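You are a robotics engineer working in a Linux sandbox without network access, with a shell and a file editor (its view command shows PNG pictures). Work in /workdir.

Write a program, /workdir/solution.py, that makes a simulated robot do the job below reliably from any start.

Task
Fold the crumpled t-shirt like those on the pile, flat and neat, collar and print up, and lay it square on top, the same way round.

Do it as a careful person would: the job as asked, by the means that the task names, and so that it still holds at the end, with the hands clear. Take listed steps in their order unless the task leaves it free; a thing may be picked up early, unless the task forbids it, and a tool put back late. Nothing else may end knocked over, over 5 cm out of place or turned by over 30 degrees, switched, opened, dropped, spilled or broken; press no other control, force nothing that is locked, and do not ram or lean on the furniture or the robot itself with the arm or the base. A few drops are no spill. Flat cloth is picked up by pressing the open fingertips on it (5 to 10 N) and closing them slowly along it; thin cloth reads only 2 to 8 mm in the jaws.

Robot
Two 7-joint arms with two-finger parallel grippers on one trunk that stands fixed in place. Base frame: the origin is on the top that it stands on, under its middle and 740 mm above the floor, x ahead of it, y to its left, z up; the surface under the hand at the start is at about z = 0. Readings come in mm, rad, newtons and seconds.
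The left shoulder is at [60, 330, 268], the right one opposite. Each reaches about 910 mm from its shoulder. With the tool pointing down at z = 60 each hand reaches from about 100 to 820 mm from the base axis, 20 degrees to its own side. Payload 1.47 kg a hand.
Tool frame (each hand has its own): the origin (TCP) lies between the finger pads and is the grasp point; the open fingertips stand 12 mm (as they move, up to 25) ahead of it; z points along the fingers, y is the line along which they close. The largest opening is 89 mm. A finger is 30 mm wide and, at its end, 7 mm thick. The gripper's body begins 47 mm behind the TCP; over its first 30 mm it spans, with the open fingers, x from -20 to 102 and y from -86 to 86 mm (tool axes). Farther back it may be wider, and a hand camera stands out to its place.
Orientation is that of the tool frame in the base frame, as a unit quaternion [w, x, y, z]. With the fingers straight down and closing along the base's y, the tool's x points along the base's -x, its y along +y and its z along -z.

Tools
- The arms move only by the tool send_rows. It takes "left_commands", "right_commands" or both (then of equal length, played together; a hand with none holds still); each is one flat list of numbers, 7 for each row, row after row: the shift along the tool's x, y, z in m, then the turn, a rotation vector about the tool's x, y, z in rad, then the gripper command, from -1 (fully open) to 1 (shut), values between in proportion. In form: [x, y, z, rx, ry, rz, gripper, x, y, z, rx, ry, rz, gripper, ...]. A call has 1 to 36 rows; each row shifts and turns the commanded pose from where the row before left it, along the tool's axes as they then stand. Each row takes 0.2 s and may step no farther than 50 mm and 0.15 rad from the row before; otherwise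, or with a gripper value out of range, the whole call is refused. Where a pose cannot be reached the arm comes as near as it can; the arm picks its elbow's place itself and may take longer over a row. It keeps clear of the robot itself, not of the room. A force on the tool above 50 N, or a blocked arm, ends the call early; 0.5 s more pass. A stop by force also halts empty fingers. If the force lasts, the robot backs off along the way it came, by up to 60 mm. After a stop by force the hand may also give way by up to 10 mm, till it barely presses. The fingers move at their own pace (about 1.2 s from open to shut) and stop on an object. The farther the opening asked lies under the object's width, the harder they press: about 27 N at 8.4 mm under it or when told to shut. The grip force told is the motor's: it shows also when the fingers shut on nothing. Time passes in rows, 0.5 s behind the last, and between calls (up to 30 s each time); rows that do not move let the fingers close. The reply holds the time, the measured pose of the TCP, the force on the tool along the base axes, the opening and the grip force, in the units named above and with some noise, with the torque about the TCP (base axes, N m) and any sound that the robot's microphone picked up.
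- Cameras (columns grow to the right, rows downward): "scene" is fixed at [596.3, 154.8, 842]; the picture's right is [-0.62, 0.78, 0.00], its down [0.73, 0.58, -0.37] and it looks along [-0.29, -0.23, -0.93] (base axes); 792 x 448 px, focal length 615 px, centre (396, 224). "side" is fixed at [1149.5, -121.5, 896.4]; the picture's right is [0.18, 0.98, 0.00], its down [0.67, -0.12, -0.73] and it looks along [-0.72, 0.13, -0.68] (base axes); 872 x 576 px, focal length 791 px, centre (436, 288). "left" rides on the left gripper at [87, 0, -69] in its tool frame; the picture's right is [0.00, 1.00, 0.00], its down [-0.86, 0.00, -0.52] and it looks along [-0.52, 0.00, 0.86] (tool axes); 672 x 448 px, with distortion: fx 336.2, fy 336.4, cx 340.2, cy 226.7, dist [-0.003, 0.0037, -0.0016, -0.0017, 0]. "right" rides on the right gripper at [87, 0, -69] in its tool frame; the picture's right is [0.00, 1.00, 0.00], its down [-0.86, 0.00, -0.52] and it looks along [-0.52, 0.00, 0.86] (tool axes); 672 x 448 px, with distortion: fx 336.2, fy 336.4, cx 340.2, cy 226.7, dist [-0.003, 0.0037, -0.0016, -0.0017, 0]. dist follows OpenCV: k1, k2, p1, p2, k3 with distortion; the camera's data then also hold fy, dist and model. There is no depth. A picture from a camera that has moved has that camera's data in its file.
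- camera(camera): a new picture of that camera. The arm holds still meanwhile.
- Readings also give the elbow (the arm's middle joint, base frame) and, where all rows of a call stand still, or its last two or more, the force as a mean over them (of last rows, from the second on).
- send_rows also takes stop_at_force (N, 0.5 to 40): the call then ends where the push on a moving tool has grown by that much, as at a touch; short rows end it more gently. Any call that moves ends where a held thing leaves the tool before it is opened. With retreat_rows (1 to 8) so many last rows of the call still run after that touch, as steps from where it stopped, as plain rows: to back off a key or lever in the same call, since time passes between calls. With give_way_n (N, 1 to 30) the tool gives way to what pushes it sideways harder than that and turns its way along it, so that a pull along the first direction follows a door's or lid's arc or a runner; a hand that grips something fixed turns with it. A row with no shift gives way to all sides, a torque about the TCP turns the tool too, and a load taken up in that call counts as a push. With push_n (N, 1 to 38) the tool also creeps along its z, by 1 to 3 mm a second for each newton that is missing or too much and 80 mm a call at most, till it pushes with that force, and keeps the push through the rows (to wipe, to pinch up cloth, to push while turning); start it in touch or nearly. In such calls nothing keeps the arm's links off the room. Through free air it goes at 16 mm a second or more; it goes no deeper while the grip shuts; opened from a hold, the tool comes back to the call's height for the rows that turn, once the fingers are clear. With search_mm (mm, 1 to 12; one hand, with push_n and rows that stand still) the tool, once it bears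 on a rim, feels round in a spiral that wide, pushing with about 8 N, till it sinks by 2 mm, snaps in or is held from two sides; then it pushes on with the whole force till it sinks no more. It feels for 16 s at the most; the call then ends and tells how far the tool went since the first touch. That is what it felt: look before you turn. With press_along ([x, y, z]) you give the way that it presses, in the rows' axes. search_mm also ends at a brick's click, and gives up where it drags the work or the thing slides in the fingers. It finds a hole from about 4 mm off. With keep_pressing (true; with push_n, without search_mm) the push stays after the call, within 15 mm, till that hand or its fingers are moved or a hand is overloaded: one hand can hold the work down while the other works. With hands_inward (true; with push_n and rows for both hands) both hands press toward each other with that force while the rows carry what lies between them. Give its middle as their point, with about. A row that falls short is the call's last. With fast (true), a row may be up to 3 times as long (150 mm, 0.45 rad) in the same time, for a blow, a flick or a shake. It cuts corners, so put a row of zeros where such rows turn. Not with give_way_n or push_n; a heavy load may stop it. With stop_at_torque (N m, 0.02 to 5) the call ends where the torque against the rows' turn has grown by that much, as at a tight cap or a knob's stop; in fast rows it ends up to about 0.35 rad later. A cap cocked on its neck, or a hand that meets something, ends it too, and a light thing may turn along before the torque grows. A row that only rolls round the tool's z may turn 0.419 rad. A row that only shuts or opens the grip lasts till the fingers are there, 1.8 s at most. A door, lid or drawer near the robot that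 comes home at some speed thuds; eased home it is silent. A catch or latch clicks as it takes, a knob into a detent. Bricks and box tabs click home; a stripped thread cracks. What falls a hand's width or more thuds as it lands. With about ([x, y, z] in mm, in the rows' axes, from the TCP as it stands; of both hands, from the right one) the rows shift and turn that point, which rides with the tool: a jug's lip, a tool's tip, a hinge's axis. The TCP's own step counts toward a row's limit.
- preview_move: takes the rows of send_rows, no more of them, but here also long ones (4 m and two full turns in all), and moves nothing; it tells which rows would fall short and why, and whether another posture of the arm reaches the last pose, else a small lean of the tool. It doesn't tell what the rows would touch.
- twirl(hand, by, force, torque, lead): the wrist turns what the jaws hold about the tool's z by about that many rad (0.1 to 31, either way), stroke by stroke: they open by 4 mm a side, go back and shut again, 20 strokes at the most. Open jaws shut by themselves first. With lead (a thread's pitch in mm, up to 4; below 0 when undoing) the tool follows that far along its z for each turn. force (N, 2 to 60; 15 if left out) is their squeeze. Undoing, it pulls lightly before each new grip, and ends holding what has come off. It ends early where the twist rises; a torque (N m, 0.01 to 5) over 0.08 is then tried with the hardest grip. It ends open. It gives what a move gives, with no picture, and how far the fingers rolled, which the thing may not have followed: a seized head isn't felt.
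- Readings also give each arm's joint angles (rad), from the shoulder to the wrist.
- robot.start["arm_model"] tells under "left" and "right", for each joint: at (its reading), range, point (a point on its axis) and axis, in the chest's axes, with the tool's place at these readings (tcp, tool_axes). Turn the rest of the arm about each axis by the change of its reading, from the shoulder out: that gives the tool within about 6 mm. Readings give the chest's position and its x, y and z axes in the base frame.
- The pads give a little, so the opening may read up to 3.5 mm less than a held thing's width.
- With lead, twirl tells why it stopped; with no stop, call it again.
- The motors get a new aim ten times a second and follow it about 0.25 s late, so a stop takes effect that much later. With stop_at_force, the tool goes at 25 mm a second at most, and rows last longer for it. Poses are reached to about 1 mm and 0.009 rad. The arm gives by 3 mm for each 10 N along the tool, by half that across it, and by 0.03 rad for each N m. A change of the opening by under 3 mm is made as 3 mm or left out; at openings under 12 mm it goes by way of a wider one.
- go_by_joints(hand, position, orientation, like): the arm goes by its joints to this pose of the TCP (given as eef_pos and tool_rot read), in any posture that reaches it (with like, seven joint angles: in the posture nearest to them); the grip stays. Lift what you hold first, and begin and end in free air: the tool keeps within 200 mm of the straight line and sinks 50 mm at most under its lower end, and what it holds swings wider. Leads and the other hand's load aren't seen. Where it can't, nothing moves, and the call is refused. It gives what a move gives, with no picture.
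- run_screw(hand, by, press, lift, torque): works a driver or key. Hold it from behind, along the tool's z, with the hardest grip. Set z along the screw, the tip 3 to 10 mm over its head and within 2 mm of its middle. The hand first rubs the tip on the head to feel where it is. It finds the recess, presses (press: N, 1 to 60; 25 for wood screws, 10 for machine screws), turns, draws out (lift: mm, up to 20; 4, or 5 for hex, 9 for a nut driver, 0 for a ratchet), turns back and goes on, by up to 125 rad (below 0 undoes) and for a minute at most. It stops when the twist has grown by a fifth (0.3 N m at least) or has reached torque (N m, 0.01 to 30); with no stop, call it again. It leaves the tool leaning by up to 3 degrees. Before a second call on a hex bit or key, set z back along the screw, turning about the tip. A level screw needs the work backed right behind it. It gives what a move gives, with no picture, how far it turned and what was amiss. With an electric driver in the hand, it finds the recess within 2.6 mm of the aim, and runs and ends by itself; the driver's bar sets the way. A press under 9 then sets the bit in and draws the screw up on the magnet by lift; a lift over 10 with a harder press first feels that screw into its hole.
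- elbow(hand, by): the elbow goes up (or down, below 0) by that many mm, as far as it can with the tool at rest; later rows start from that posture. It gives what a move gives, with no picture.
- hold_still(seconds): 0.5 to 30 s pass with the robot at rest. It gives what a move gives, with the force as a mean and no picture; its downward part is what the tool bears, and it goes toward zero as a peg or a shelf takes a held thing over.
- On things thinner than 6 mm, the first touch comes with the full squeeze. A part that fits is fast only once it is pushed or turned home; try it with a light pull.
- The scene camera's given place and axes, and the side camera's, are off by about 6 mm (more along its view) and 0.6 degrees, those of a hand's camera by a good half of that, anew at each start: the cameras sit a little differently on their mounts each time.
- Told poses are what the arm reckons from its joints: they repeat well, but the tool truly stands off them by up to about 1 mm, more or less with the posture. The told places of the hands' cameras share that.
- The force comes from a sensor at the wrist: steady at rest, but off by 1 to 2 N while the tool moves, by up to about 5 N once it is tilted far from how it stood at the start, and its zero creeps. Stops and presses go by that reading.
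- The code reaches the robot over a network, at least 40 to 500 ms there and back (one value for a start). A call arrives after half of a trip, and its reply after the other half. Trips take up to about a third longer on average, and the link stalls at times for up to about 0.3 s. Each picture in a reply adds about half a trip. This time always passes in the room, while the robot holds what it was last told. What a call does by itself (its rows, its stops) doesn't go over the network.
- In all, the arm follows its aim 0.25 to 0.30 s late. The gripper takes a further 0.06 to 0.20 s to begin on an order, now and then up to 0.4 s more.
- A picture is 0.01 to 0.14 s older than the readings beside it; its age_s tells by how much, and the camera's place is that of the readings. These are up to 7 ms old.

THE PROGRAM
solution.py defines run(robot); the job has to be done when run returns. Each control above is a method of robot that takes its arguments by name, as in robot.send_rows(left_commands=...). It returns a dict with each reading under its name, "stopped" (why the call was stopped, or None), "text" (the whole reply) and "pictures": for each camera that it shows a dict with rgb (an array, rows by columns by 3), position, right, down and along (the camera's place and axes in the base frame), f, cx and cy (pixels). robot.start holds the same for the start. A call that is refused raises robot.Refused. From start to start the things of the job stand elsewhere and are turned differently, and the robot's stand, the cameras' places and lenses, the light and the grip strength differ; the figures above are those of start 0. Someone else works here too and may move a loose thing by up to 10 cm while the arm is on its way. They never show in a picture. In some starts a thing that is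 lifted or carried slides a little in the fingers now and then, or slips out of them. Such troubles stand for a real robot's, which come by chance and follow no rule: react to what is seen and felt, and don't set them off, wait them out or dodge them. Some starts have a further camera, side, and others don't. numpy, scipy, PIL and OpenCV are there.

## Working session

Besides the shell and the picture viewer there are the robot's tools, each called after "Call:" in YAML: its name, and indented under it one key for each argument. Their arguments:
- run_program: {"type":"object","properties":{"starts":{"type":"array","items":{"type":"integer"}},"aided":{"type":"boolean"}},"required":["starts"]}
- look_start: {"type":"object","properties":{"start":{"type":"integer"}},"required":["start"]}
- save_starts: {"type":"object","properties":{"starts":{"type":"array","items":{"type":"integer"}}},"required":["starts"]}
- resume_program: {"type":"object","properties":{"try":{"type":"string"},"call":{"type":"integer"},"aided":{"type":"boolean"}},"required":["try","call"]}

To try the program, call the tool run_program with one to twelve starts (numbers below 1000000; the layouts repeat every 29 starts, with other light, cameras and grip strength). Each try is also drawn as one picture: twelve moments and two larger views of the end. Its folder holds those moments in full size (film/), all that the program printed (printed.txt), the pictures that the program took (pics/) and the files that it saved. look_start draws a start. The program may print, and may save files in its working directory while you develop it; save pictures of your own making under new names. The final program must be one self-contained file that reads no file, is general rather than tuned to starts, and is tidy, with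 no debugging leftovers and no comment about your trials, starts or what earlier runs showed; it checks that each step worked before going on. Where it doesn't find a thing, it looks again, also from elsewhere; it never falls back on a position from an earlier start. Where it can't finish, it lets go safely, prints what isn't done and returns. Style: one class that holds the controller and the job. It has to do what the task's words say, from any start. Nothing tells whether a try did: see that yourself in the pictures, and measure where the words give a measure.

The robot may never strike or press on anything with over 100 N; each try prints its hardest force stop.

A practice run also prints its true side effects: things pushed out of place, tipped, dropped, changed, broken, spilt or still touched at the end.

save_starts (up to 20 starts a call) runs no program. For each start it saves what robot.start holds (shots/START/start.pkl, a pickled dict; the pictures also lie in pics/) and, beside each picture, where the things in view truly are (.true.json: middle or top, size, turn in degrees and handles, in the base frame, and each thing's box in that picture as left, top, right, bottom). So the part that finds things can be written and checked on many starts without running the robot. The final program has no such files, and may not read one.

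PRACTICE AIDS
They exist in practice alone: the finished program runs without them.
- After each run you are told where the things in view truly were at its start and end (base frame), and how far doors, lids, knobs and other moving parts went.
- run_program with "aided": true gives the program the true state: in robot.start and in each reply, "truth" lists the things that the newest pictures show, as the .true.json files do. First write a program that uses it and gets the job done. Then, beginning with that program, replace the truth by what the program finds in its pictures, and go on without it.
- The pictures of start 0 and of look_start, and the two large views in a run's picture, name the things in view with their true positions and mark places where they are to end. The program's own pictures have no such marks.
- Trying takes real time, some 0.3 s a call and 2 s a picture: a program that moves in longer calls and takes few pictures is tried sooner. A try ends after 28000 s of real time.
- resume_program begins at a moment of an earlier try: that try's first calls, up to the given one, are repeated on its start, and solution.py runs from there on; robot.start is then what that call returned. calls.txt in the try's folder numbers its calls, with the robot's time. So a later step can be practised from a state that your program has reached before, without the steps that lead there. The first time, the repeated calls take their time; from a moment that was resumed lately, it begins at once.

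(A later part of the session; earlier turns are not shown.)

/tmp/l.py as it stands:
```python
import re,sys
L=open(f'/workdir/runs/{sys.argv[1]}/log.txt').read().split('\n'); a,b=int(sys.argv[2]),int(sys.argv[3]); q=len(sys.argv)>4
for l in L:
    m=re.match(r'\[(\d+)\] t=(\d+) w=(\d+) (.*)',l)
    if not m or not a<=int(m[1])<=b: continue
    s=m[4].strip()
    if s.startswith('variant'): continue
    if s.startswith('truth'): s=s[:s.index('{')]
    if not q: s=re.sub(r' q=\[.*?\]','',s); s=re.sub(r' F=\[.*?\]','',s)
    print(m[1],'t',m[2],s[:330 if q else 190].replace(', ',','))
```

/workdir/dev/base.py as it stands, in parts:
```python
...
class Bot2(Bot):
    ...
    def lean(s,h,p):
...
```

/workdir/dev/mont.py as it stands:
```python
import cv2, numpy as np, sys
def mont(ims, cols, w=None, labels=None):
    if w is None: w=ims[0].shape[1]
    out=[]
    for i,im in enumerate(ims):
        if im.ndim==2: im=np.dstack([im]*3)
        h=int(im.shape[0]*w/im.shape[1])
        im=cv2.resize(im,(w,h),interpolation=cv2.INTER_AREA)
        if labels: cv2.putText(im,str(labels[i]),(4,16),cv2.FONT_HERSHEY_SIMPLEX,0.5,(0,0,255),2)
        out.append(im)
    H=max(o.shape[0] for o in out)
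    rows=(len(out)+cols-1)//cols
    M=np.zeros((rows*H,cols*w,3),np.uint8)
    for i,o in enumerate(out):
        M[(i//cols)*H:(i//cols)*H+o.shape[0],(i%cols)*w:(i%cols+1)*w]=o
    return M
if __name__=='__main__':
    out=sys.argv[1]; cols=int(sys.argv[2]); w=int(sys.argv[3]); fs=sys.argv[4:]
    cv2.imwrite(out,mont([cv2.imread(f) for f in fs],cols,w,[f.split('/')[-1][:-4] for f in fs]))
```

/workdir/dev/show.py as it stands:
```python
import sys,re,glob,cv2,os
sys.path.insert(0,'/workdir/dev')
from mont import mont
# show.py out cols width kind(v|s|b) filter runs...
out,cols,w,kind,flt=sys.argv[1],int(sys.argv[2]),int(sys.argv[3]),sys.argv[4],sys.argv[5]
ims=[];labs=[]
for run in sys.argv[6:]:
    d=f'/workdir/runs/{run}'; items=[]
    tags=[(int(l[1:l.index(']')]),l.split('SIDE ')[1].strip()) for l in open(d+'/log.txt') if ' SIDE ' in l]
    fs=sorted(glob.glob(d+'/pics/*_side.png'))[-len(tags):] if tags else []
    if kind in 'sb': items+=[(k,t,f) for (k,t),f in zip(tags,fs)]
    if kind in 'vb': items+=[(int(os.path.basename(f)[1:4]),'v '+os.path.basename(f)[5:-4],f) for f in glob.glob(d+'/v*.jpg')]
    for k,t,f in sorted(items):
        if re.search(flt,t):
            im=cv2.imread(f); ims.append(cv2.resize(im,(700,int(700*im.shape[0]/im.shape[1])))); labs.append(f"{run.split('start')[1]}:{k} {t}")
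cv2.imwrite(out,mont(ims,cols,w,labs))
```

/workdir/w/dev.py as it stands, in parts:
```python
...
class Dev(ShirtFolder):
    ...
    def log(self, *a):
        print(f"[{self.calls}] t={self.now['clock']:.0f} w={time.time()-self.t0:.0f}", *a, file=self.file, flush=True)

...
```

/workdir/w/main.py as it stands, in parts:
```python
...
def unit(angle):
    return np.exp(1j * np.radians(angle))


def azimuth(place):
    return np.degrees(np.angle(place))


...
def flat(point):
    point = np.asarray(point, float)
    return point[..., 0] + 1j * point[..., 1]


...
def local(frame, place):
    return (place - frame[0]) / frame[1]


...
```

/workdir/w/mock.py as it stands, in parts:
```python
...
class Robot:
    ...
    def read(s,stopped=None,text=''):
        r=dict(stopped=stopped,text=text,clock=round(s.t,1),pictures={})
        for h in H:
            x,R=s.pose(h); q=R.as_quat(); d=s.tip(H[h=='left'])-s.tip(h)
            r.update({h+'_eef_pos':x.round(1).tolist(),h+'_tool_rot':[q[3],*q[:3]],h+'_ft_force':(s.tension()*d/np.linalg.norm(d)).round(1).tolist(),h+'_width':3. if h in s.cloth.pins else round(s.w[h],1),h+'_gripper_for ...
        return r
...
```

View /tmp/b.png

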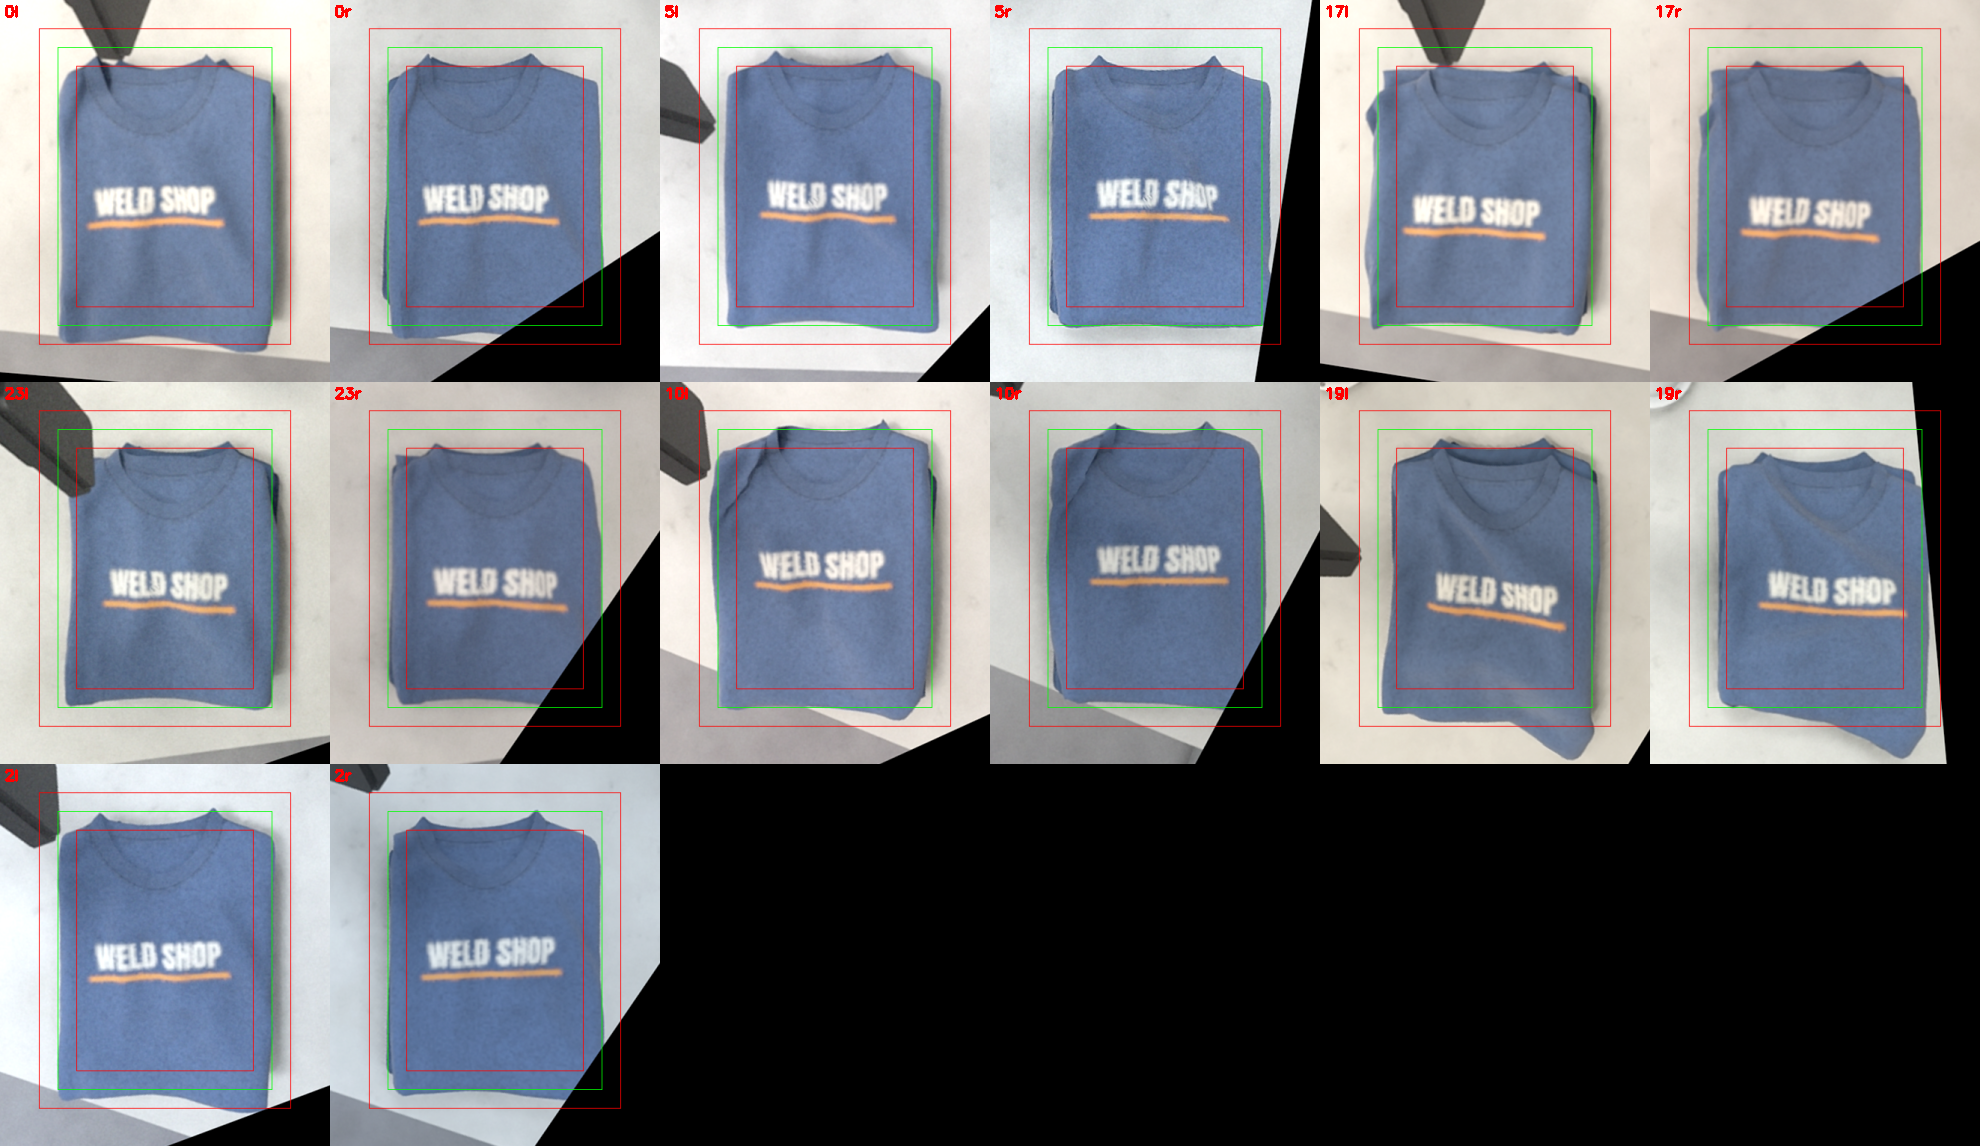

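```bash
cd /workdir; for s in 0 5 17 23 10 19 2 9; do echo "-- $s"; grep -h "SQUARED\|IGNORED\|BORDER\|STRETCH\|PINCH\|GAP\|!" runs/020_start$s/log.txt | tail -9 | cut -c1-210; done; python3 dev/show.py /tmp/a.png 4 480 b "halve|tuck|insp" 020_start19 020_start10 020_start17
```

```text
-- 0
[39] t=111 w=1611    BORDER [86.7, '-0.8deg', 1.8]
[39] t=111 w=1611 PINCH {'r': (578, -232), 'l': (331, 118)} [-54.8] {}
[43] t=127 w=1840    STRETCH 440.4
[54] t=147 w=2107 PINCH {'l': (282, 81), 'r': (403, -342)} [106.0, {'l': (190, -115), 'r': (437, -480)}] {'opening': 42}
[58] t=164 w=2357    STRETCH 491.1
[76] t=204 w=2659    BORDER [148.7, '-2.7deg', 1.8]
[76] t=204 w=2659    SQUARED [[(426, -215), '34.8deg'], -148.7]
[76] t=204 w=2659 PINCH {'l': (470, -23), 'r': (243, -181)} [34.8, {'l': (414, 64), 'r': (689, 91)}] {'opening': 62, 'force': 8, 'thickness': 12}
[81] t=225 w=2975    STRETCH 291.7
-- 5
[49] t=115 w=1617 PINCH {'r': (342, -310), 'l': (253, 112)} [-78.0] {}
[53] t=136 w=1976    STRETCH 421.2
[64] t=154 w=2273 PINCH {'l': (287, 187), 'r': (455, -209)} [112.9, {'l': (142, 36), 'r': (278, -382)}] {'opening': 42}
[68] t=167 w=2442    STRETCH 465.6
[73] t=176 w=2666     ! left hand out of reach, approached as far as the arm can: row 1 (row 1: the arm would meet the robot's body; short by 25.0 mm and 0.0 rad)
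[80] t=184 w=2695    BORDER [137.0, '0.5deg', 0.9]
[80] t=184 w=2695    SQUARED [[(332, -139), '17.3deg'], -137.0]
[80] t=184 w=2695 PINCH {'l': (450, 37), 'r': (179, -47)} [17.3, {'l': (394, 213), 'r': (600, 17)}] {'opening': 62, 'force': 8, 'thickness': 12}
[84] t=201 w=2975    STRETCH 297.8
-- 17
[58] t=152 w=2292    STRETCH 453.3
[78] t=193 w=2487    BORDER [125.5, '-0.2deg', 2.0]
[78] t=193 w=2487    SQUARED [[(404, -223), '32.3deg'], -125.5]
[78] t=193 w=2487 PINCH {'l': (481, -17), 'r': (242, -168)} [32.3, {'l': (415, 61), 'r': (693, 114)}] {'opening': 62, 'force': 8, 'thickness': 12}
[82] t=207 w=2675    STRETCH 303.1
[82] t=207 w=2675 GAP 12
[85] t=216 w=2832 GAP 14
[88] t=224 w=3012 GAP 8
[89] t=226 w=3041 GAP 20
-- 23
[39] t=98 w=1537    BORDER [86.0, '-0.4deg', 3.0]
[39] t=98 w=1537 PINCH {'l': (351, 112), 'r': (394, -303)} [95.9] {}
[43] t=115 w=1800    STRETCH 412.9
[54] t=132 w=2052 PINCH {'l': (297, 69), 'r': (417, -337)} [106.4, {'l': (192, 11), 'r': (268, -422)}] {'opening': 42}
[58] t=149 w=2280    STRETCH 466.7
[76] t=182 w=2491    BORDER [125.8, '-0.3deg', 1.2]
[76] t=182 w=2491    SQUARED [[(345, -195), '8.1deg'], -125.8]
[76] t=182 w=2491 PINCH {'l': (497, -39), 'r': (220, -78)} [8.1, {'l': (315, 159), 'r': (591, 119)}] {'opening': 62, 'force': 8, 'thickness': 12}
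[80] t=197 w=2695    STRETCH 294.6
-- 10
[49] t=117 w=1532    BORDER [85.4, '-0.4deg', 2.5]
[49] t=117 w=1532 PINCH {'r': (250, -142), 'l': (230, 285)} [-87.3] {}
[54] t=147 w=1984    STRETCH 426.3
[65] t=165 w=2231 PINCH {'l': (231, 196), 'r': (386, -196)} [111.6, {'l': (124, 66), 'r': (245, -357)}] {'opening': 42}
[70] t=192 w=2577    STRETCH 481.3
[81] t=210 w=2747    BORDER [156.4, '-2.0deg', 2.0]
[81] t=210 w=2747    SQUARED [[(322, -113), '13.8deg'], -156.4]
[81] t=210 w=2747 PINCH {'l': (417, 47), 'r': (156, -17)} [13.8, {'l': (381, 127), 'r': (629, 22)}] {'opening': 62, 'force': 8, 'thickness': 12}
[85] t=224 w=2937    STRETCH 291.9
-- 19
[39] t=111 w=1722 PINCH {'r': (374, -58), 'l': (195, 338)} [-65.7] {}
[44] t=138 w=2193    STRETCH 426.7
[55] t=158 w=2523 PINCH {'l': (224, 203), 'r': (398, -191)} [113.8, {'l': (118, 72), 'r': (268, -342)}] {'opening': 42}
[60] t=181 w=2783    STRETCH 482.1
[65] t=192 w=2980     ! left hand out of reach, approached as far as the arm can: row 3 (row 3: the arm would meet the robot's body; short by 30.0 mm and 0.0 rad)
[72] t=201 w=3005    BORDER [138.3, '0.2deg', 1.2]
[72] t=201 w=3005    SQUARED [[(316, -91), '19.0deg'], -138.3]
[72] t=201 w=3005 PINCH {'l': (429, 88), 'r': (159, -5)} [19.0, {'l': (270, 279), 'r': (472, 78)}] {'opening': 62, 'force': 8, 'thickness': 12}
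[76] t=220 w=3218    STRETCH 311.1
-- 2
[39] t=109 w=1665    BORDER [88.3, '0.9deg', 3.8]
[39] t=109 w=1665 PINCH {'r': (462, -202), 'l': (371, 206)} [-77.5] {}
[43] t=131 w=1990    STRETCH 414.5
[54] t=151 w=2273 PINCH {'l': (362, 245), 'r': (361, -191)} [89.8, {'l': (160, 6), 'r': (267, -421)}] {'opening': 42}
[58] t=170 w=2478    STRETCH 490.8
[85] t=232 w=2712    BORDER [155.6, '-2.5deg', 2.8]
[85] t=232 w=2712    SQUARED [[(351, -175), '12.9deg'], -155.6]
[85] t=232 w=2712 PINCH {'l': (450, -16), 'r': (187, -76)} [12.9, {'l': (459, 71), 'r': (701, -47)}] {'opening': 62, 'force': 8, 'thickness': 12}
[89] t=248 w=2910    STRETCH 284.1
-- 9
[39] t=107 w=1563    BORDER [85.7, '-0.4deg', 3.8]
[39] t=107 w=1563 PINCH {'r': (441, -146), 'l': (360, 269)} [-78.9] {}
[43] t=130 w=1862    STRETCH 416.5
[54] t=150 w=2171 PINCH {'l': (394, 282), 'r': (248, -116)} [69.9, {'l': (154, 6), 'r': (261, -421)}] {'opening': 42}
[58] t=170 w=2483    STRETCH 484.7
[63] t=181 w=2774     ! left hand out of reach, approached as far as the arm can: row 1 (row 1: the arm would meet the robot's body; short by 13.0 mm and 0.0 rad)
[86] t=236 w=2879    BORDER [146.9, '-2.3deg', 0.8]
[86] t=236 w=2879    SQUARED [[(352, -175), '13.6deg'], -146.9]
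[86] t=236 w=2879 PINCH {'l': (465, -11), 'r': (195, -76)} [13.6, {'l': (450, 37), 'r': (702, -81)}] {'opening': 62, 'force': 8, 'thickness': 12}
```

View /tmp/a.png

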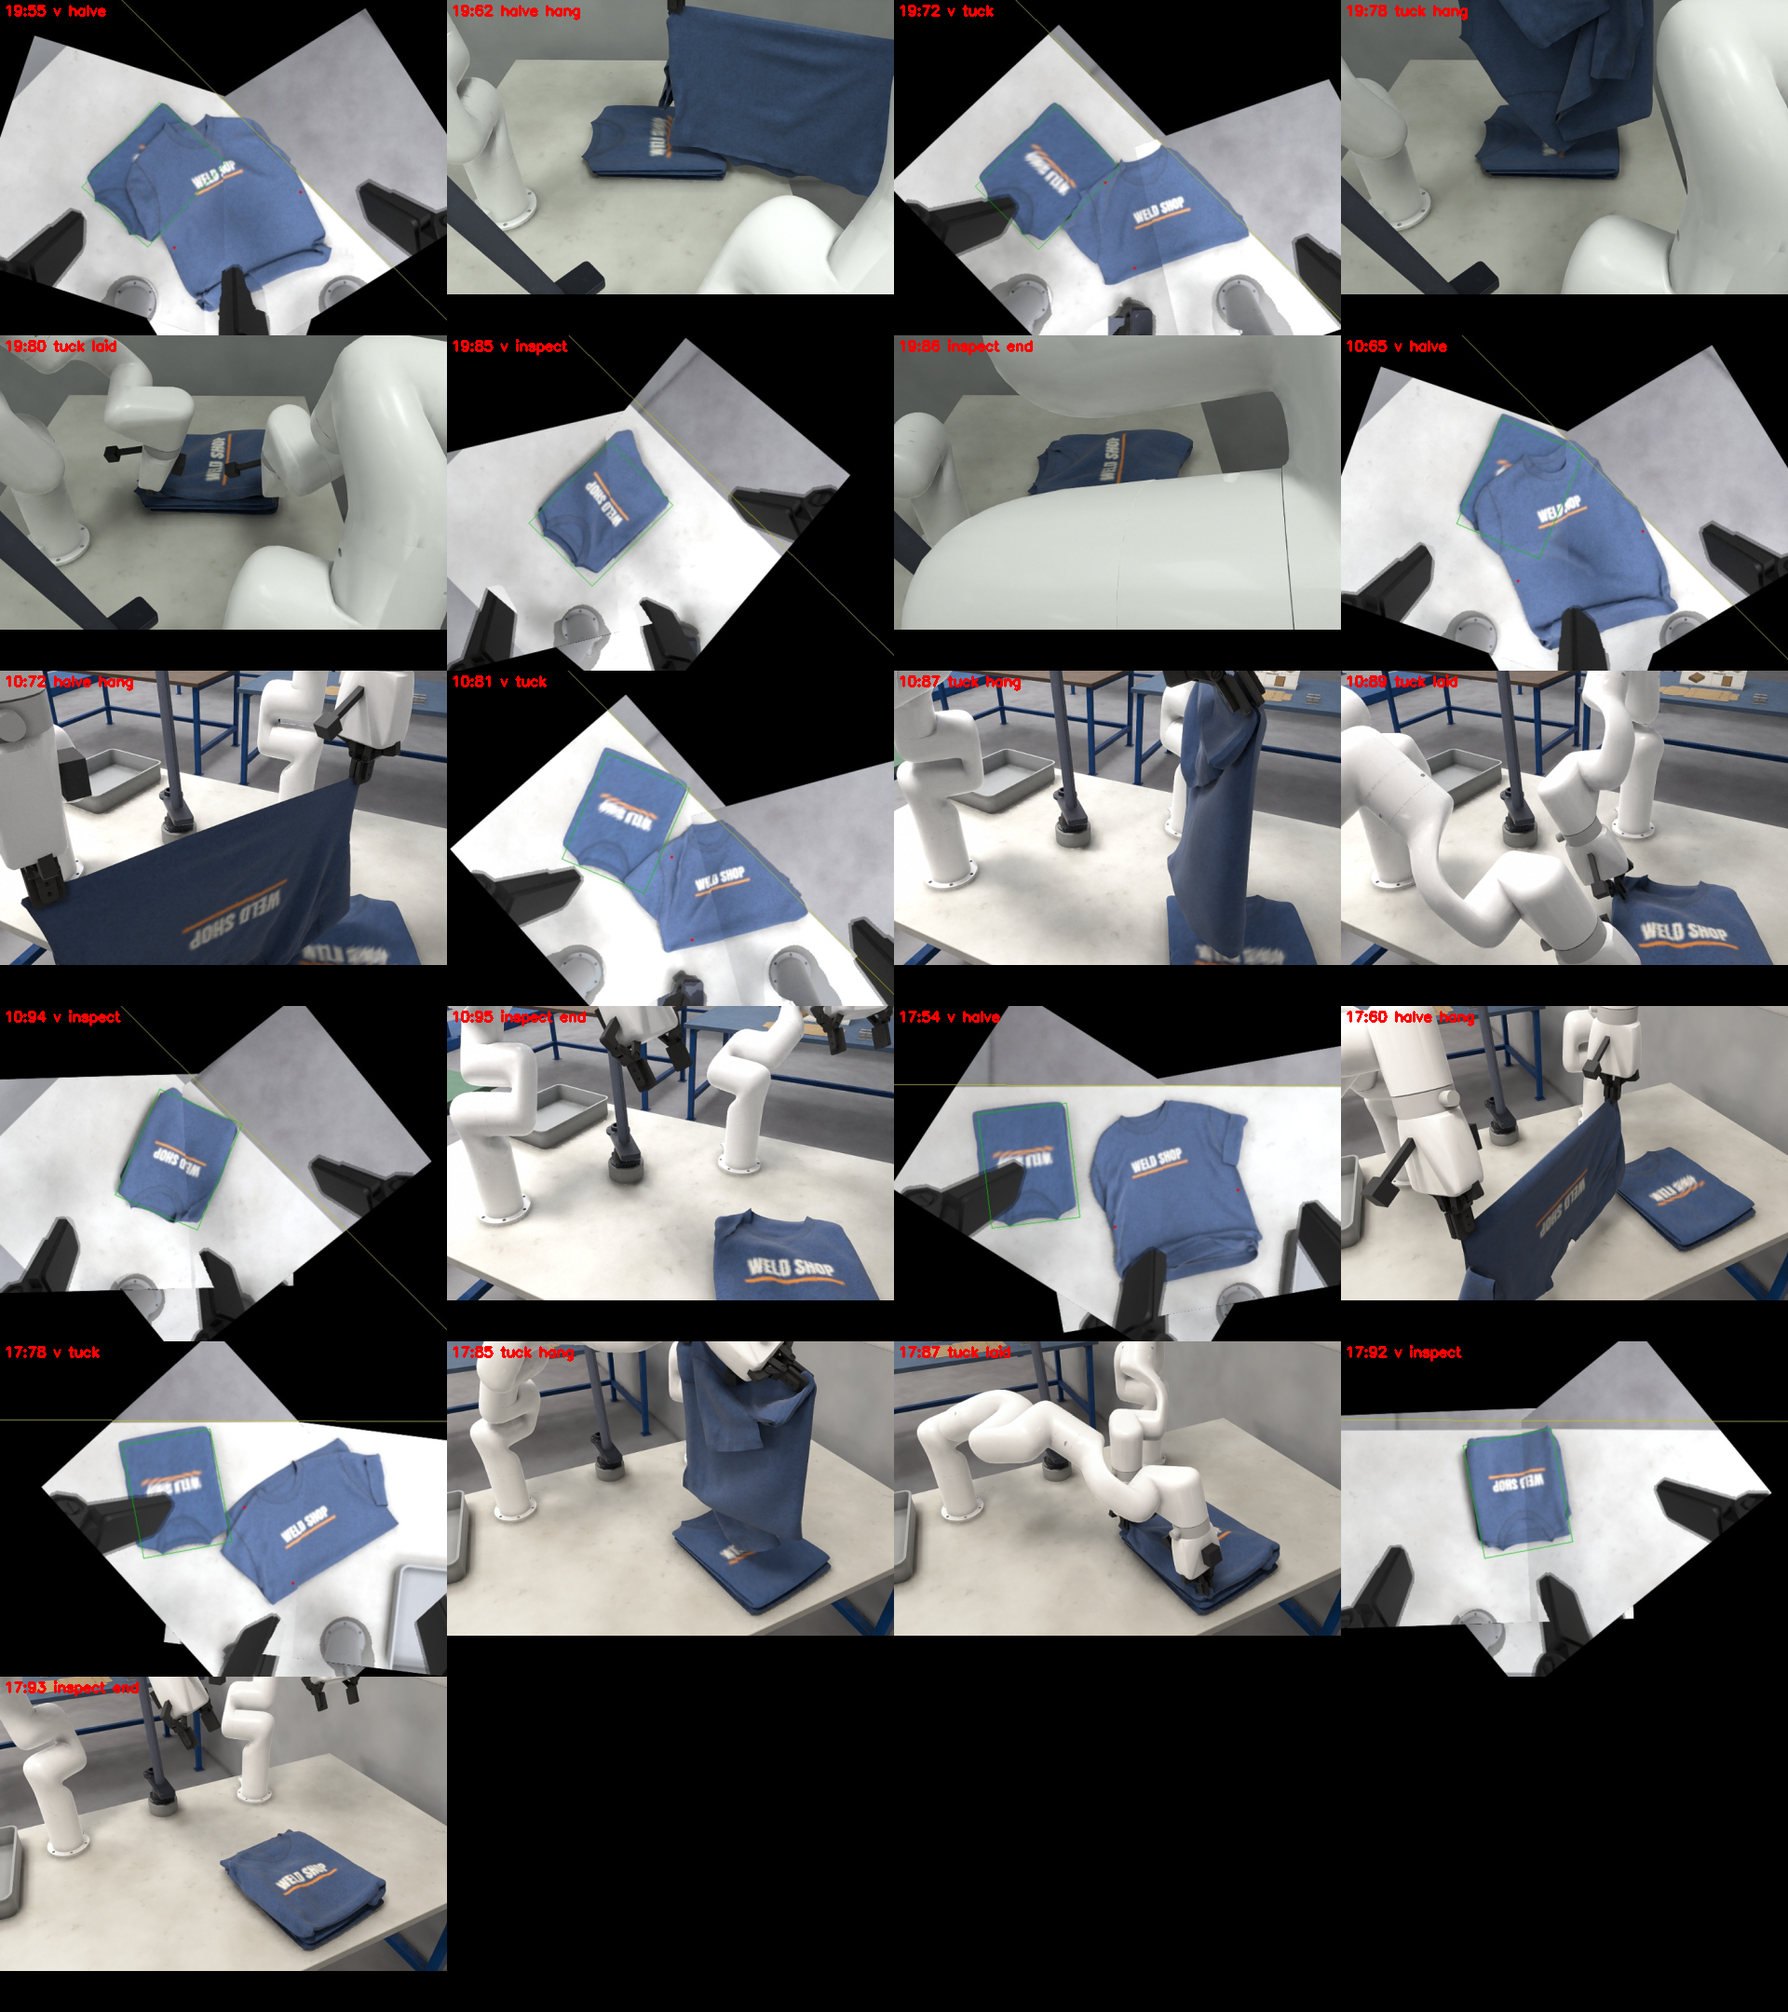

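```bash
cat > /tmp/fold.py <<'E'
import glob,re,sys,numpy as np
sys.path.insert(0,'/workdir/w'); import main as M
for r in sys.argv[1:]:
  for f in sorted(glob.glob(f'/workdir/runs/{r}_*/log.txt')):
    L=open(f).read().split('\n')
    hs=[k for k,l in enumerate(L) if '===== halve' in l]
    if not hs: continue
    i=hs[0]; p=next((k for k in range(i,len(L)) if 'PINCH' in L[k]),None)
    if p is None: continue
    pr=[l for l in L[i:p] if 'PRINTS' in l][-1]; m=re.search(r"\((-?\d+), (-?\d+)\), '(-?[\d.]+)deg",pr); fr=(complex(int(m[1]),int(m[2])),M.unit(float(m[3])))
    ridge=float(re.search(r"\} \[(-?[\d.]+)",L[p])[1])
    st=next(k for k in range(p,len(L)) if 'STRETCH' in L[k])
    sends=[l for l in L[p:st] if 'send' in l]
    g=[l for l in sends if all(float(w)<12 for w in re.findall(r'w=([\d.]+) F',l))][0]
    out=[]
    for h,s,w in re.findall(r'\|(\w) \[(.*?)\] w=([\d.]+)',g):
        s=[int(x) for x in s.split(',')]; q=M.local(fr,complex(s[0],s[1])); lean=complex(s[4],s[5])/fr[1]
        out.append(f"{h} a={q.real:.0f} b={q.imag:.0f} skew={(s[3]-ridge+90)%180-90:.0f} lean=({lean.real:.0f},{lean.imag:.0f}) w={w}")
    b=next((l for l in L[st:] if 'BORDER' in l),'')
    m=re.search(r"\[([\d.]+), '(-?[\d.]+)deg', ([\d.]+)",b)
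    if not m: continue
    d,t=float(m[1]),float(m[2]); e=np.tan(np.radians(t))*210
    print(f.split('/')[-2][:12].ljust(12),f"dfr={ridge-90-M.azimuth(fr[1]):.1f}",*out,L[st].split()[-1],f"fold {d:.0f} L {d+e:.0f} R {d-e:.0f}",sep=' | ')
E
python3 /tmp/fold.py 017 018 020; cd /workdir; python3 dev/show.py /tmp/a.png 4 480 v "halve|tuck" 020_start0 020_start2 020_start23 020_start5
```

```text
017_start0   | dfr=0.3 | l a=-143 b=201 skew=-1 lean=(0,0) w=3.5 | r a=-139 b=-219 skew=0 lean=(0,0) w=4.5 | 476.0 | fold 135 L 131 R 139
017_start14  | dfr=-0.2 | l a=-142 b=222 skew=-0 lean=(-0,8) w=4.3 | r a=-143 b=-214 skew=-0 lean=(0,0) w=3.6 | 480.3 | fold 160 L 154 R 165
017_start2   | dfr=-1.0 | l a=-135 b=223 skew=0 lean=(0,0) w=3.2 | r a=-144 b=-216 skew=0 lean=(0,0) w=4.3 | 479.0 | fold 149 L 147 R 152
017_start3   | dfr=0.4 | l a=-140 b=193 skew=-1 lean=(0,0) w=3.6 | r a=-141 b=-216 skew=0 lean=(0,0) w=4.1 | 457.1 | fold 155 L 151 R 159
018_start0   | dfr=-0.2 | l a=-130 b=218 skew=1 lean=(0,0) w=4.5 | r a=-132 b=-207 skew=-0 lean=(0,0) w=3.5 | 477.5 | fold 121 L 121 R 122
018_start10  | dfr=2.6 | l a=-139 b=204 skew=0 lean=(0,0) w=2.8 | r a=-119 b=-234 skew=0 lean=(0,0) w=4.5 | 487.1 | fold 143 L 133 R 152
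018_start12  | dfr=1.7 | l a=-134 b=196 skew=-0 lean=(0,0) w=3.9 | r a=-124 b=-224 skew=-0 lean=(0,0) w=4.4 | 472.5 | fold 150 L 147 R 152
018_start14  | dfr=0.0 | l a=-131 b=224 skew=0 lean=(1,8) w=4.1 | r a=-130 b=-216 skew=0 lean=(0,0) w=4.8 | 477.0 | fold 141 L 136 R 147
018_start17  | dfr=-0.8 | l a=-125 b=200 skew=0 lean=(0,0) w=4.4 | r a=-133 b=-218 skew=0 lean=(0,0) w=4.0 | 462.4 | fold 124 L 116 R 132
018_start21  | dfr=0.5 | l a=-133 b=224 skew=0 lean=(0,0) w=4.1 | r a=-128 b=-206 skew=0 lean=(0,0) w=3.7 | 474.4 | fold 132 L 132 R 133
018_start23  | dfr=-0.7 | l a=-128 b=213 skew=0 lean=(0,0) w=3.6 | r a=-130 b=-215 skew=0 lean=(1,-0) w=4.3 | 464.5 | fold 132 L 134 R 130
018_start3   | dfr=0.5 | l a=-131 b=217 skew=1 lean=(0,0) w=4.1 | r a=-128 b=-210 skew=1 lean=(-0,1) w=4.4 | 475.7 | fold 133 L 130 R 136
018_start4   | dfr=0.2 | l a=-129 b=203 skew=0 lean=(1,0) w=4.0 | r a=-128 b=-214 skew=0 lean=(1,-7) w=4.0 | 460.8 | fold 129 L 128 R 130
018_start5   | dfr=-1.0 | l a=-128 b=207 skew=0 lean=(0,8) w=4.8 | r a=-135 b=-210 skew=0 lean=(0,0) w=4.0 | 466.7 | fold 131 L 121 R 141
018_start8   | dfr=-2.8 | l a=-120 b=226 skew=-1 lean=(1,15) w=4.0 | r a=-138 b=-207 skew=0 lean=(0,0) w=3.2 | 496.6 | fold 142 L 128 R 156
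020_start0   | dfr=0.1 | l a=-134 b=222 skew=0 lean=(0,0) w=3.5 | r a=-132 b=-218 skew=0 lean=(0,0) w=3.2 | 491.1 | fold 149 L 139 R 159
020_start10  | dfr=0.4 | l a=-135 b=189 skew=-1 lean=(0,15) w=3.6 | r a=-132 b=-229 skew=-1 lean=(0,0) w=3.6 | 481.3 | fold 156 L 149 R 164
020_start17  | dfr=-0.5 | l a=-131 b=183 skew=-0 lean=(-0,-1) w=5.2 | r a=-133 b=-216 skew=0 lean=(0,0) w=4.0 | 453.3 | fold 126 L 125 R 126
020_start19  | dfr=0.2 | l a=-135 b=203 skew=0 lean=(-0,17) w=3.5 | r a=-130 b=-228 skew=0 lean=(0,0) w=3.2 | 482.1 | fold 138 L 139 R 138
020_start2   | dfr=0.2 | l a=-133 b=228 skew=0 lean=(0,0) w=2.8 | r a=-133 b=-210 skew=0 lean=(0,0) w=4.1 | 490.8 | fold 156 L 146 R 165
020_start23  | dfr=-0.3 | l a=-132 b=219 skew=1 lean=(0,0) w=4.3 | r a=-134 b=-205 skew=-0 lean=(0,0) w=3.2 | 466.7 | fold 126 L 125 R 127
020_start5   | dfr=-0.9 | l a=-131 b=214 skew=0 lean=(0,8) w=4.0 | r a=-136 b=-215 skew=0 lean=(0,0) w=4.4 | 465.6 | fold 137 L 139 R 135
020_start9   | dfr=0.2 | l a=-135 b=224 skew=0 lean=(0,0) w=4.0 | r a=-134 b=-200 skew=0 lean=(0,0) w=3.6 | 484.7 | fold 147 L 138 R 155
```

View /tmp/a.png

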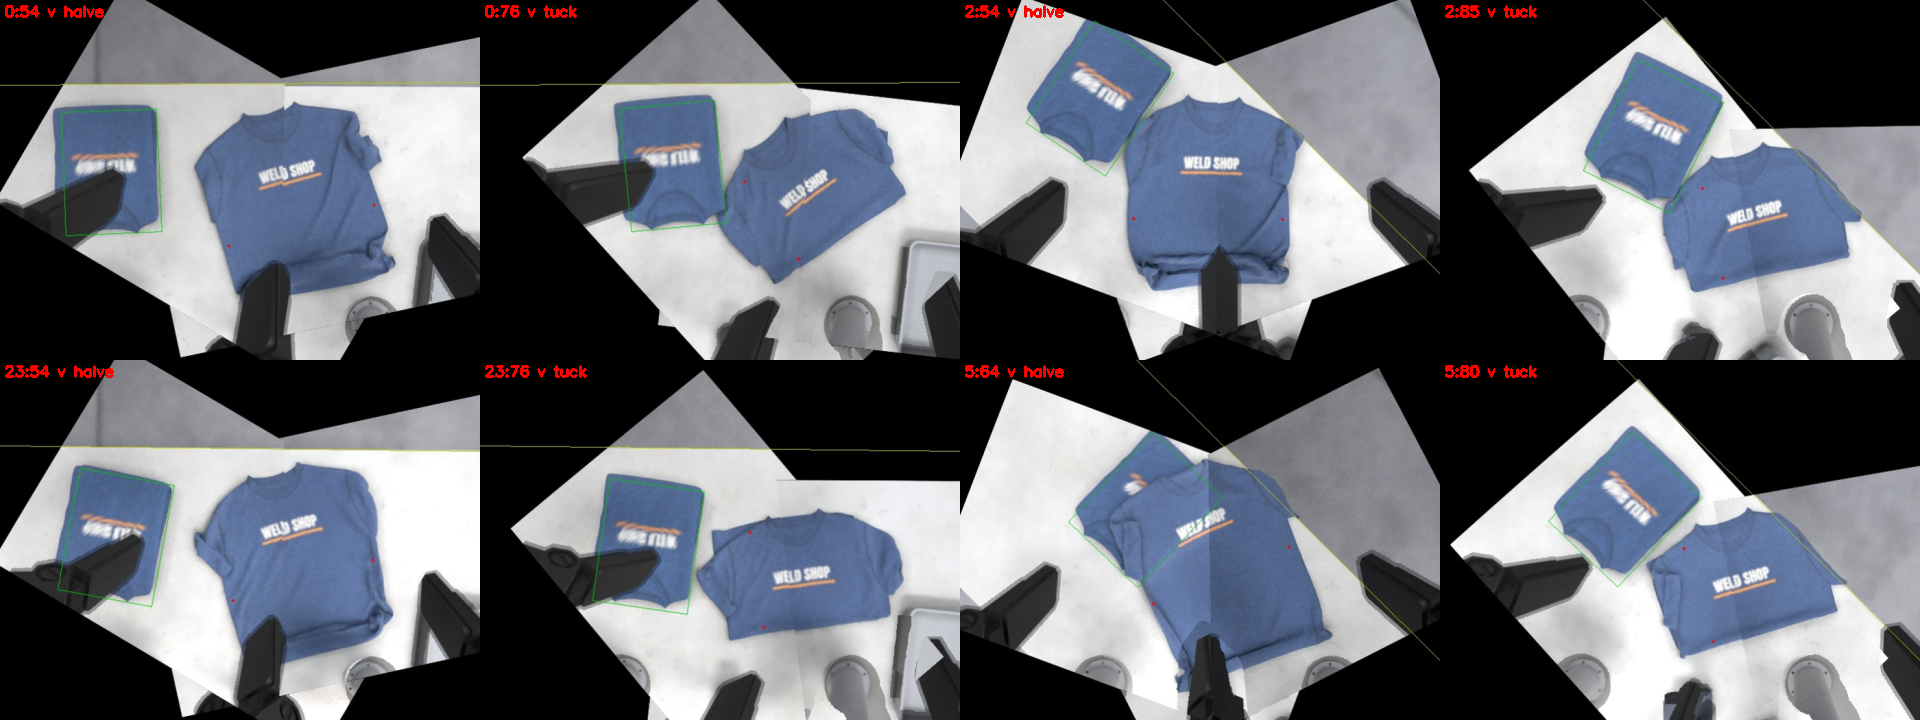

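```bash
cd /workdir; for f in runs/018_start*/log.txt runs/020_start*/log.txt; do python3 - $f <<'E'
import sys,re,json,numpy as np
sys.path.insert(0,'/workdir/w'); import main as M
L=open(sys.argv[1]).read().split('\n')
t=[k for k,l in enumerate(L) if '===== tuck' in l]
if t:
    i=t[0]; p=next(k for k in range(i,len(L)) if 'PINCH' in L[k])
    m=re.search(r"\((-?\d+), (-?\d+)\), '(-?[\d.]+)deg'\], (-?[\d.]+)",[l for l in L[i:p] if 'SQUARED' in l][-1]); fr=(complex(int(m[1]),int(m[2])),M.unit(float(m[3])))
    T=[l for l in L[:p] if ' truth ' in l][-1]; c=json.loads(T[T.index('[['):T.index(']]')+2]); n=json.loads(T[T.index(']]')+3:T.index('{')])
    q=M.local(fr,M.flat(c+[n]))
    st=next((k for k in range(p,len(L)) if 'STRETCH' in L[k]),None)
    if st:
        g=L[st-1]; ws=re.findall(r'w=([\d.]+) F',g)
        pl=re.search(r"'l': \((-?\d+), (-?\d+)\)",L[p]); pl=M.local(fr,complex(int(pl[1]),int(pl[2])))
        print(sys.argv[1].split('/')[1].ljust(12),'fold',m[4],'lpinch a %.0f'%pl.real,'H0',np.round(q[0]),c[0][2],'H1',np.round(q[1]),'neck',np.round(q[4]),'w',ws,'span',L[st].split()[-1], 'ratio %.3f'%(float(L[st].split()[-1])/(pl.real-float(m[4])-18)))
E
done; python3 /tmp/l.py 020_start19 72 86 | cut -c1-170
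```

```text
018_start0   fold -121.3 lpinch a 175 H0 (190+239j) 5 H1 (183-213j) neck (195+0j) w ['6.4', '6.7'] span 292.6 ratio 1.052
018_start10  fold -142.8 lpinch a -125 H0 (167+205j) 41 H1 (136-234j) neck (206+14j) w ['7.3', '6.7'] span 301.4 ratio -8580.949
018_start12  fold -149.8 lpinch a -131 H0 (138+220j) 2 H1 (97-248j) neck (203-8j) w ['7.1', '6.9'] span 288.1 ratio 443.430
018_start14  fold -141.4 lpinch a 160 H0 (149+246j) 2 H1 (147-220j) neck (206+4j) w ['7.1', '6.9'] span 302.1 ratio 1.065
018_start17  fold -124.1 lpinch a 175 H0 (190+202j) 2 H1 (152-185j) neck (198+6j) w ['6.8', '4.8'] span 295.2 ratio 1.052
018_start21  fold -132.4 lpinch a 166 H0 (157+229j) 34 H1 (160-212j) neck (209+0j) w ['7.1', '5.1'] span 293.3 ratio 1.045
018_start23  fold -131.8 lpinch a 165 H0 (169+238j) 2 H1 (140-226j) neck (208-6j) w ['6.8', '4.9'] span 294.2 ratio 1.055
018_start3   fold -133.3 lpinch a -115 H0 (167+237j) 2 H1 (156-230j) neck (205-5j) w ['7.7', '7.1'] span 295.7 ratio 447.466
018_start4   fold -129.2 lpinch a -111 H0 (120+229j) 2 H1 (162-239j) neck (207-5j) w ['7.5', '6.0'] span 297.5 ratio 1603.928
018_start5   fold -131.0 lpinch a 167 H0 (179+220j) 29 H1 (162-235j) neck (200+7j) w ['6.8', '4.8'] span 296.1 ratio 1.059
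018_start8   fold -141.9 lpinch a 151 H0 (171+189j) 2 H1 (107-223j) neck (204+11j) w ['6.8', '6.8'] span 293.6 ratio 1.066
020_start0   fold -148.7 lpinch a 146 H0 (134+210j) 6 H1 (108-219j) neck (205+13j) w ['7.2', '6.7'] span 291.7 ratio 1.055
020_start10  fold -156.4 lpinch a 130 H0 (94+195j) 37 H1 (49-106j) neck (210-18j) w ['6.7', '5.9'] span 291.9 ratio 1.086
020_start17  fold -125.5 lpinch a 175 H0 (180+204j) 3 H1 (194-214j) neck (191+10j) w ['4.8', '6.8'] span 303.1 ratio 1.072
020_start19  fold -138.3 lpinch a 165 H0 (152+221j) 51 H1 (103-127j) neck (201+7j) w ['3.2', '6.5'] span 311.1 ratio 1.090
020_start2   fold -155.6 lpinch a 132 H0 (129+217j) 1 H1 (98-221j) neck (205+9j) w ['6.9', '6.9'] span 284.1 ratio 1.054
020_start23  fold -125.8 lpinch a 172 H0 (192+245j) 2 H1 (156-187j) neck (194-2j) w ['6.8', '7.2'] span 294.6 ratio 1.051
020_start5   fold -137.0 lpinch a 165 H0 (152+250j) 15 H1 (148-175j) neck (202-3j) w ['6.4', '6.8'] span 297.8 ratio 1.049
72 t 201 truth [[388,167,51],[455,-177,-122],[380,-282,-165],[313,199,13]] [504,-19,2] 
72 t 201 PRINTS [[(468,240),'135.1deg']]
72 t 201 FIND_PILE True
72 t 201 PRINTS [[(316,-91),'18.9deg']]
72 t 201 BORDER [138.3,'0.2deg',1.2]
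72 t 201 SQUARED [[(316,-91),'19.0deg'],-138.3]
72 t 201 PINCH {'l': (429,88),'r': (159,-5)} [19.0,{'l': (270,279),'r': (472,78)}] {'opening': 62,'force': 8,'thickness': 12}
73 t 206 send  |l [427,88,61,19,0,0] w=62.1 |r [159,-5,22,19,0,0] w=61.6
74 t 216 send  |l [429,86,39,19,0,0] w=3.2 |r [160,-3,6,19,0,0] w=6.5
75 t 218 send  |l [452,22,195,19,0,0] w=3.2 |r [182,-70,198,19,0,0] w=6.5
76 t 220 send  |l [465,26,195,19,0,0] w=3.2 |r [170,-74,195,19,0,0] w=6.5
76 t 220 STRETCH 311.1
77 t 226 send  |l [274,300,545,136,0,0] w=2.7 |r [493,84,544,136,21,20] w=5.9
78 t 226 truth [[464,58,277],[408,170,90],[390,203,66],[341,195,351]] [271,310,415] 
78 t 226 SIDE tuck hang
79 t 233 send  |l [270,278,67,135,-1,25] w=2.7 |r [474,81,68,135,20,20] w=5.7
80 t 233 truth [[636,230,52],[450,207,48],[412,226,40],[479,333,53]] [348,375,43] 
80 t 233 SIDE tuck laid
81 t 235 send  |l [270,278,67,135,-1,24] w=34.0 |r [474,81,68,135,20,20] w=33.5
82 t 237 send  |l [252,260,159,135,0,14] w=34.0 |r [455,63,159,135,12,12] w=33.5
82 t 237 ===== inspect
83 t 241 send  |l [343,395,436,13,30,8] w=88.8 |r [376,43,435,50,20,24] w=88.8
84 t 241 truth [[636,231,51],[450,207,49],[412,226,40],[480,333,51]] [350,376,41] 
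85 t 241 truth [[636,231,51],[450,207,49],[412,226,40],[480,333,51]] [350,376,41] 
86 t 241 truth [[636,231,51],[450,207,49],[412,226,40],[480,333,51]] [350,376,41] 
86 t 241 SIDE inspect end
86 t 241 ===== return_pile
```

```bash
cd /workdir/w; cat kin_test.py; cat /tmp/plans.py
```

```text
"""kinematics only: lay_out .. stack on all layouts"""
import sys,os,numpy as np
src=open('mock.py').read(); exec(src[:src.index("if __name__")] if "if __name__" in src else src)
Cloth.step=lambda *a:None
Robot.render=lambda s,c:{}
exec(open('main.py').read())
for kv in os.environ.get('PV','').split(): k,v=kv.split('='); P[k]=float(v)
class K(ShirtFolder):
    stage='';
    def holds(s,h): return s.grip[h]==0
    def view(s,*a): pass
    def find_pile(s,*a): return True
    def find_shirt(s,z): s.look(world(s.shirt,20)); return s.shirt
    def prints(s,near,*a): return [(near,s.last[1])]
    def plan(s,*a):
        c,s.last=super().plan(*a); s.costs.setdefault(s.stage,[]).append(round(c)); return c,s.last
    def squared(s,f,*a): return f,-140.
    def border(s,f,st,w,g,*a,**k): return g,1,0
    def edge(s,f,st,w,g,*a,**k): return g if g!=COLLAR else 210
    def stretch(s,limit,pull):
        span={'lay_out':440,'halve':475}.get(s.stage,limit/1.04); m,a,_=s.pair(); s.carry([(m,a,span,s.tip('left')[2],0j)],slack=80); return span
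    def move(s,paths,*a,**k):
        t=s.tracks(paths,47.0); B=np.broadcast_arrays(*(t.get(h,s.state(h)[None]) for h in HANDS)); G=s.gap(*B); g=G.min()
        if g<15: print(n_,'  LOW',s.stage,sys._getframe(1).f_code.co_name,sys._getframe(2).f_code.co_name,round(g),G.argmin(),'/',len(G),[np.round(b[G.argmin()]).astype(int).tolist() for b in B])
        s.gaps[s.stage]=min(s.gaps.get(s.stage,999),round(g)); n=len(s.robot.short)
        try: super().move(paths,*a,**k)
        finally:
            if len(s.robot.short)>n: s.shorts.append((s.stage,s.robot.short[n][:40].strip(),[np.round(s.state(h)).astype(int).tolist() for h in HANDS]))
    def hoist(s,*a):
        s.took=[np.round(s.state(h)).astype(int).tolist()[3:] for h in HANDS],round(s.pair()[1]); super().hoist(*a)
    def release(s,hands,*a,**k):
        if s.stage=='tuck': s.landed=[np.round(s.state(h)).astype(int).tolist() for h in HANDS]
        super().release(hands,*a,**k)
for n in map(int,sys.argv[1:]):
    n_=n; r=Robot(n); x=K(r); L=r.L; x.gaps={}; x.shorts=[]; x.costs={}; x.landed=None
    d=unit(L['yaw']+90); x.pile=(complex(*L['pile'])-41*d,d); v=complex(*r.v); x.brink=(v*L['edge'],v)
    pl=patch(300,440,-100,100,10.0); x.middle=pl.flat[np.argmin(x.trespass(pl)+0.3*abs(pl-400))]
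    for h in HANDS: x.unwind(h)
    err=''
    try:
        for st in ('draw_pile','lay_out','halve','draw_pile','tuck','return_pile')[1-int(P['early']):]: x.stage=st; x.grip=dict.fromkeys(HANDS,0) if st=='lay_out' else x.grip; getattr(x,st)()
    except RuntimeError as e: err=f'FAILED {st} {e}'
    print(n,'gaps',list(x.gaps.values()),'cost',[min(c) for c in x.costs.values()],getattr(x,'took',0),x.landed,err,x.shorts[:3],flush=True)
import sys,pickle,numpy as np,cv2
sys.path.insert(0,'/workdir/dev')
from mont import mont
ims=[];labs=[]
def px(p): return int(round((750-p.imag)/3)),int(round((1000-p.real)/3))
for d in sys.argv[2:]:
    seen={}
    for stage,pile,brink,cloth,moments,then,(cost,fr) in pickle.load(open(d+'/plans.pkl','rb')):
        if stage not in seen or cost<seen[stage][-1][0]: seen[stage]=(stage,pile,brink,cloth,moments,then,(cost,fr))
    for stage,pile,brink,cloth,moments,then,(cost,fr) in seen.values():
        im=np.full((400,500,3),255,np.uint8); W=lambda f,l:f[0]+f[1]*l
        def line(P,c):
            for a,b in zip(P[:-1],P[1:]): cv2.line(im,px(a),px(b),c,1)
        line(W(pile,40+np.array([180+140j,180-140j,-180-140j,-180+140j,180+140j])),(0,160,0)); line(W(brink,np.array([-1500j,1500j])),(0,160,160))
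        for p,r in ((0j,45),(60+330j,63),(60-330j,63)): cv2.circle(im,px(p),r//3,(0,0,0),1)
        for p,w in cloth: cv2.circle(im,px(W(fr,complex(p))),2+int(4*w),(200,100,0),-1)
        for h,c in (('left',(0,0,255)),('right',(255,0,255))):
            P=[W(fr,complex(m[0][h])) for m in moments if h in m[0]]
            if P: line(P,c); cv2.circle(im,px(P[0]),4,c,1)
            for t in then[:1]:
                if h in t: cv2.drawMarker(im,px(W(fr,complex(t[h]))),c,cv2.MARKER_TILTED_CROSS,8)
        ims.append(im); labs.append(f"{d.split('/')[-1]} {stage} {cost:.0f}")
cv2.imwrite(sys.argv[1],mont(ims,6,320,labs))
```

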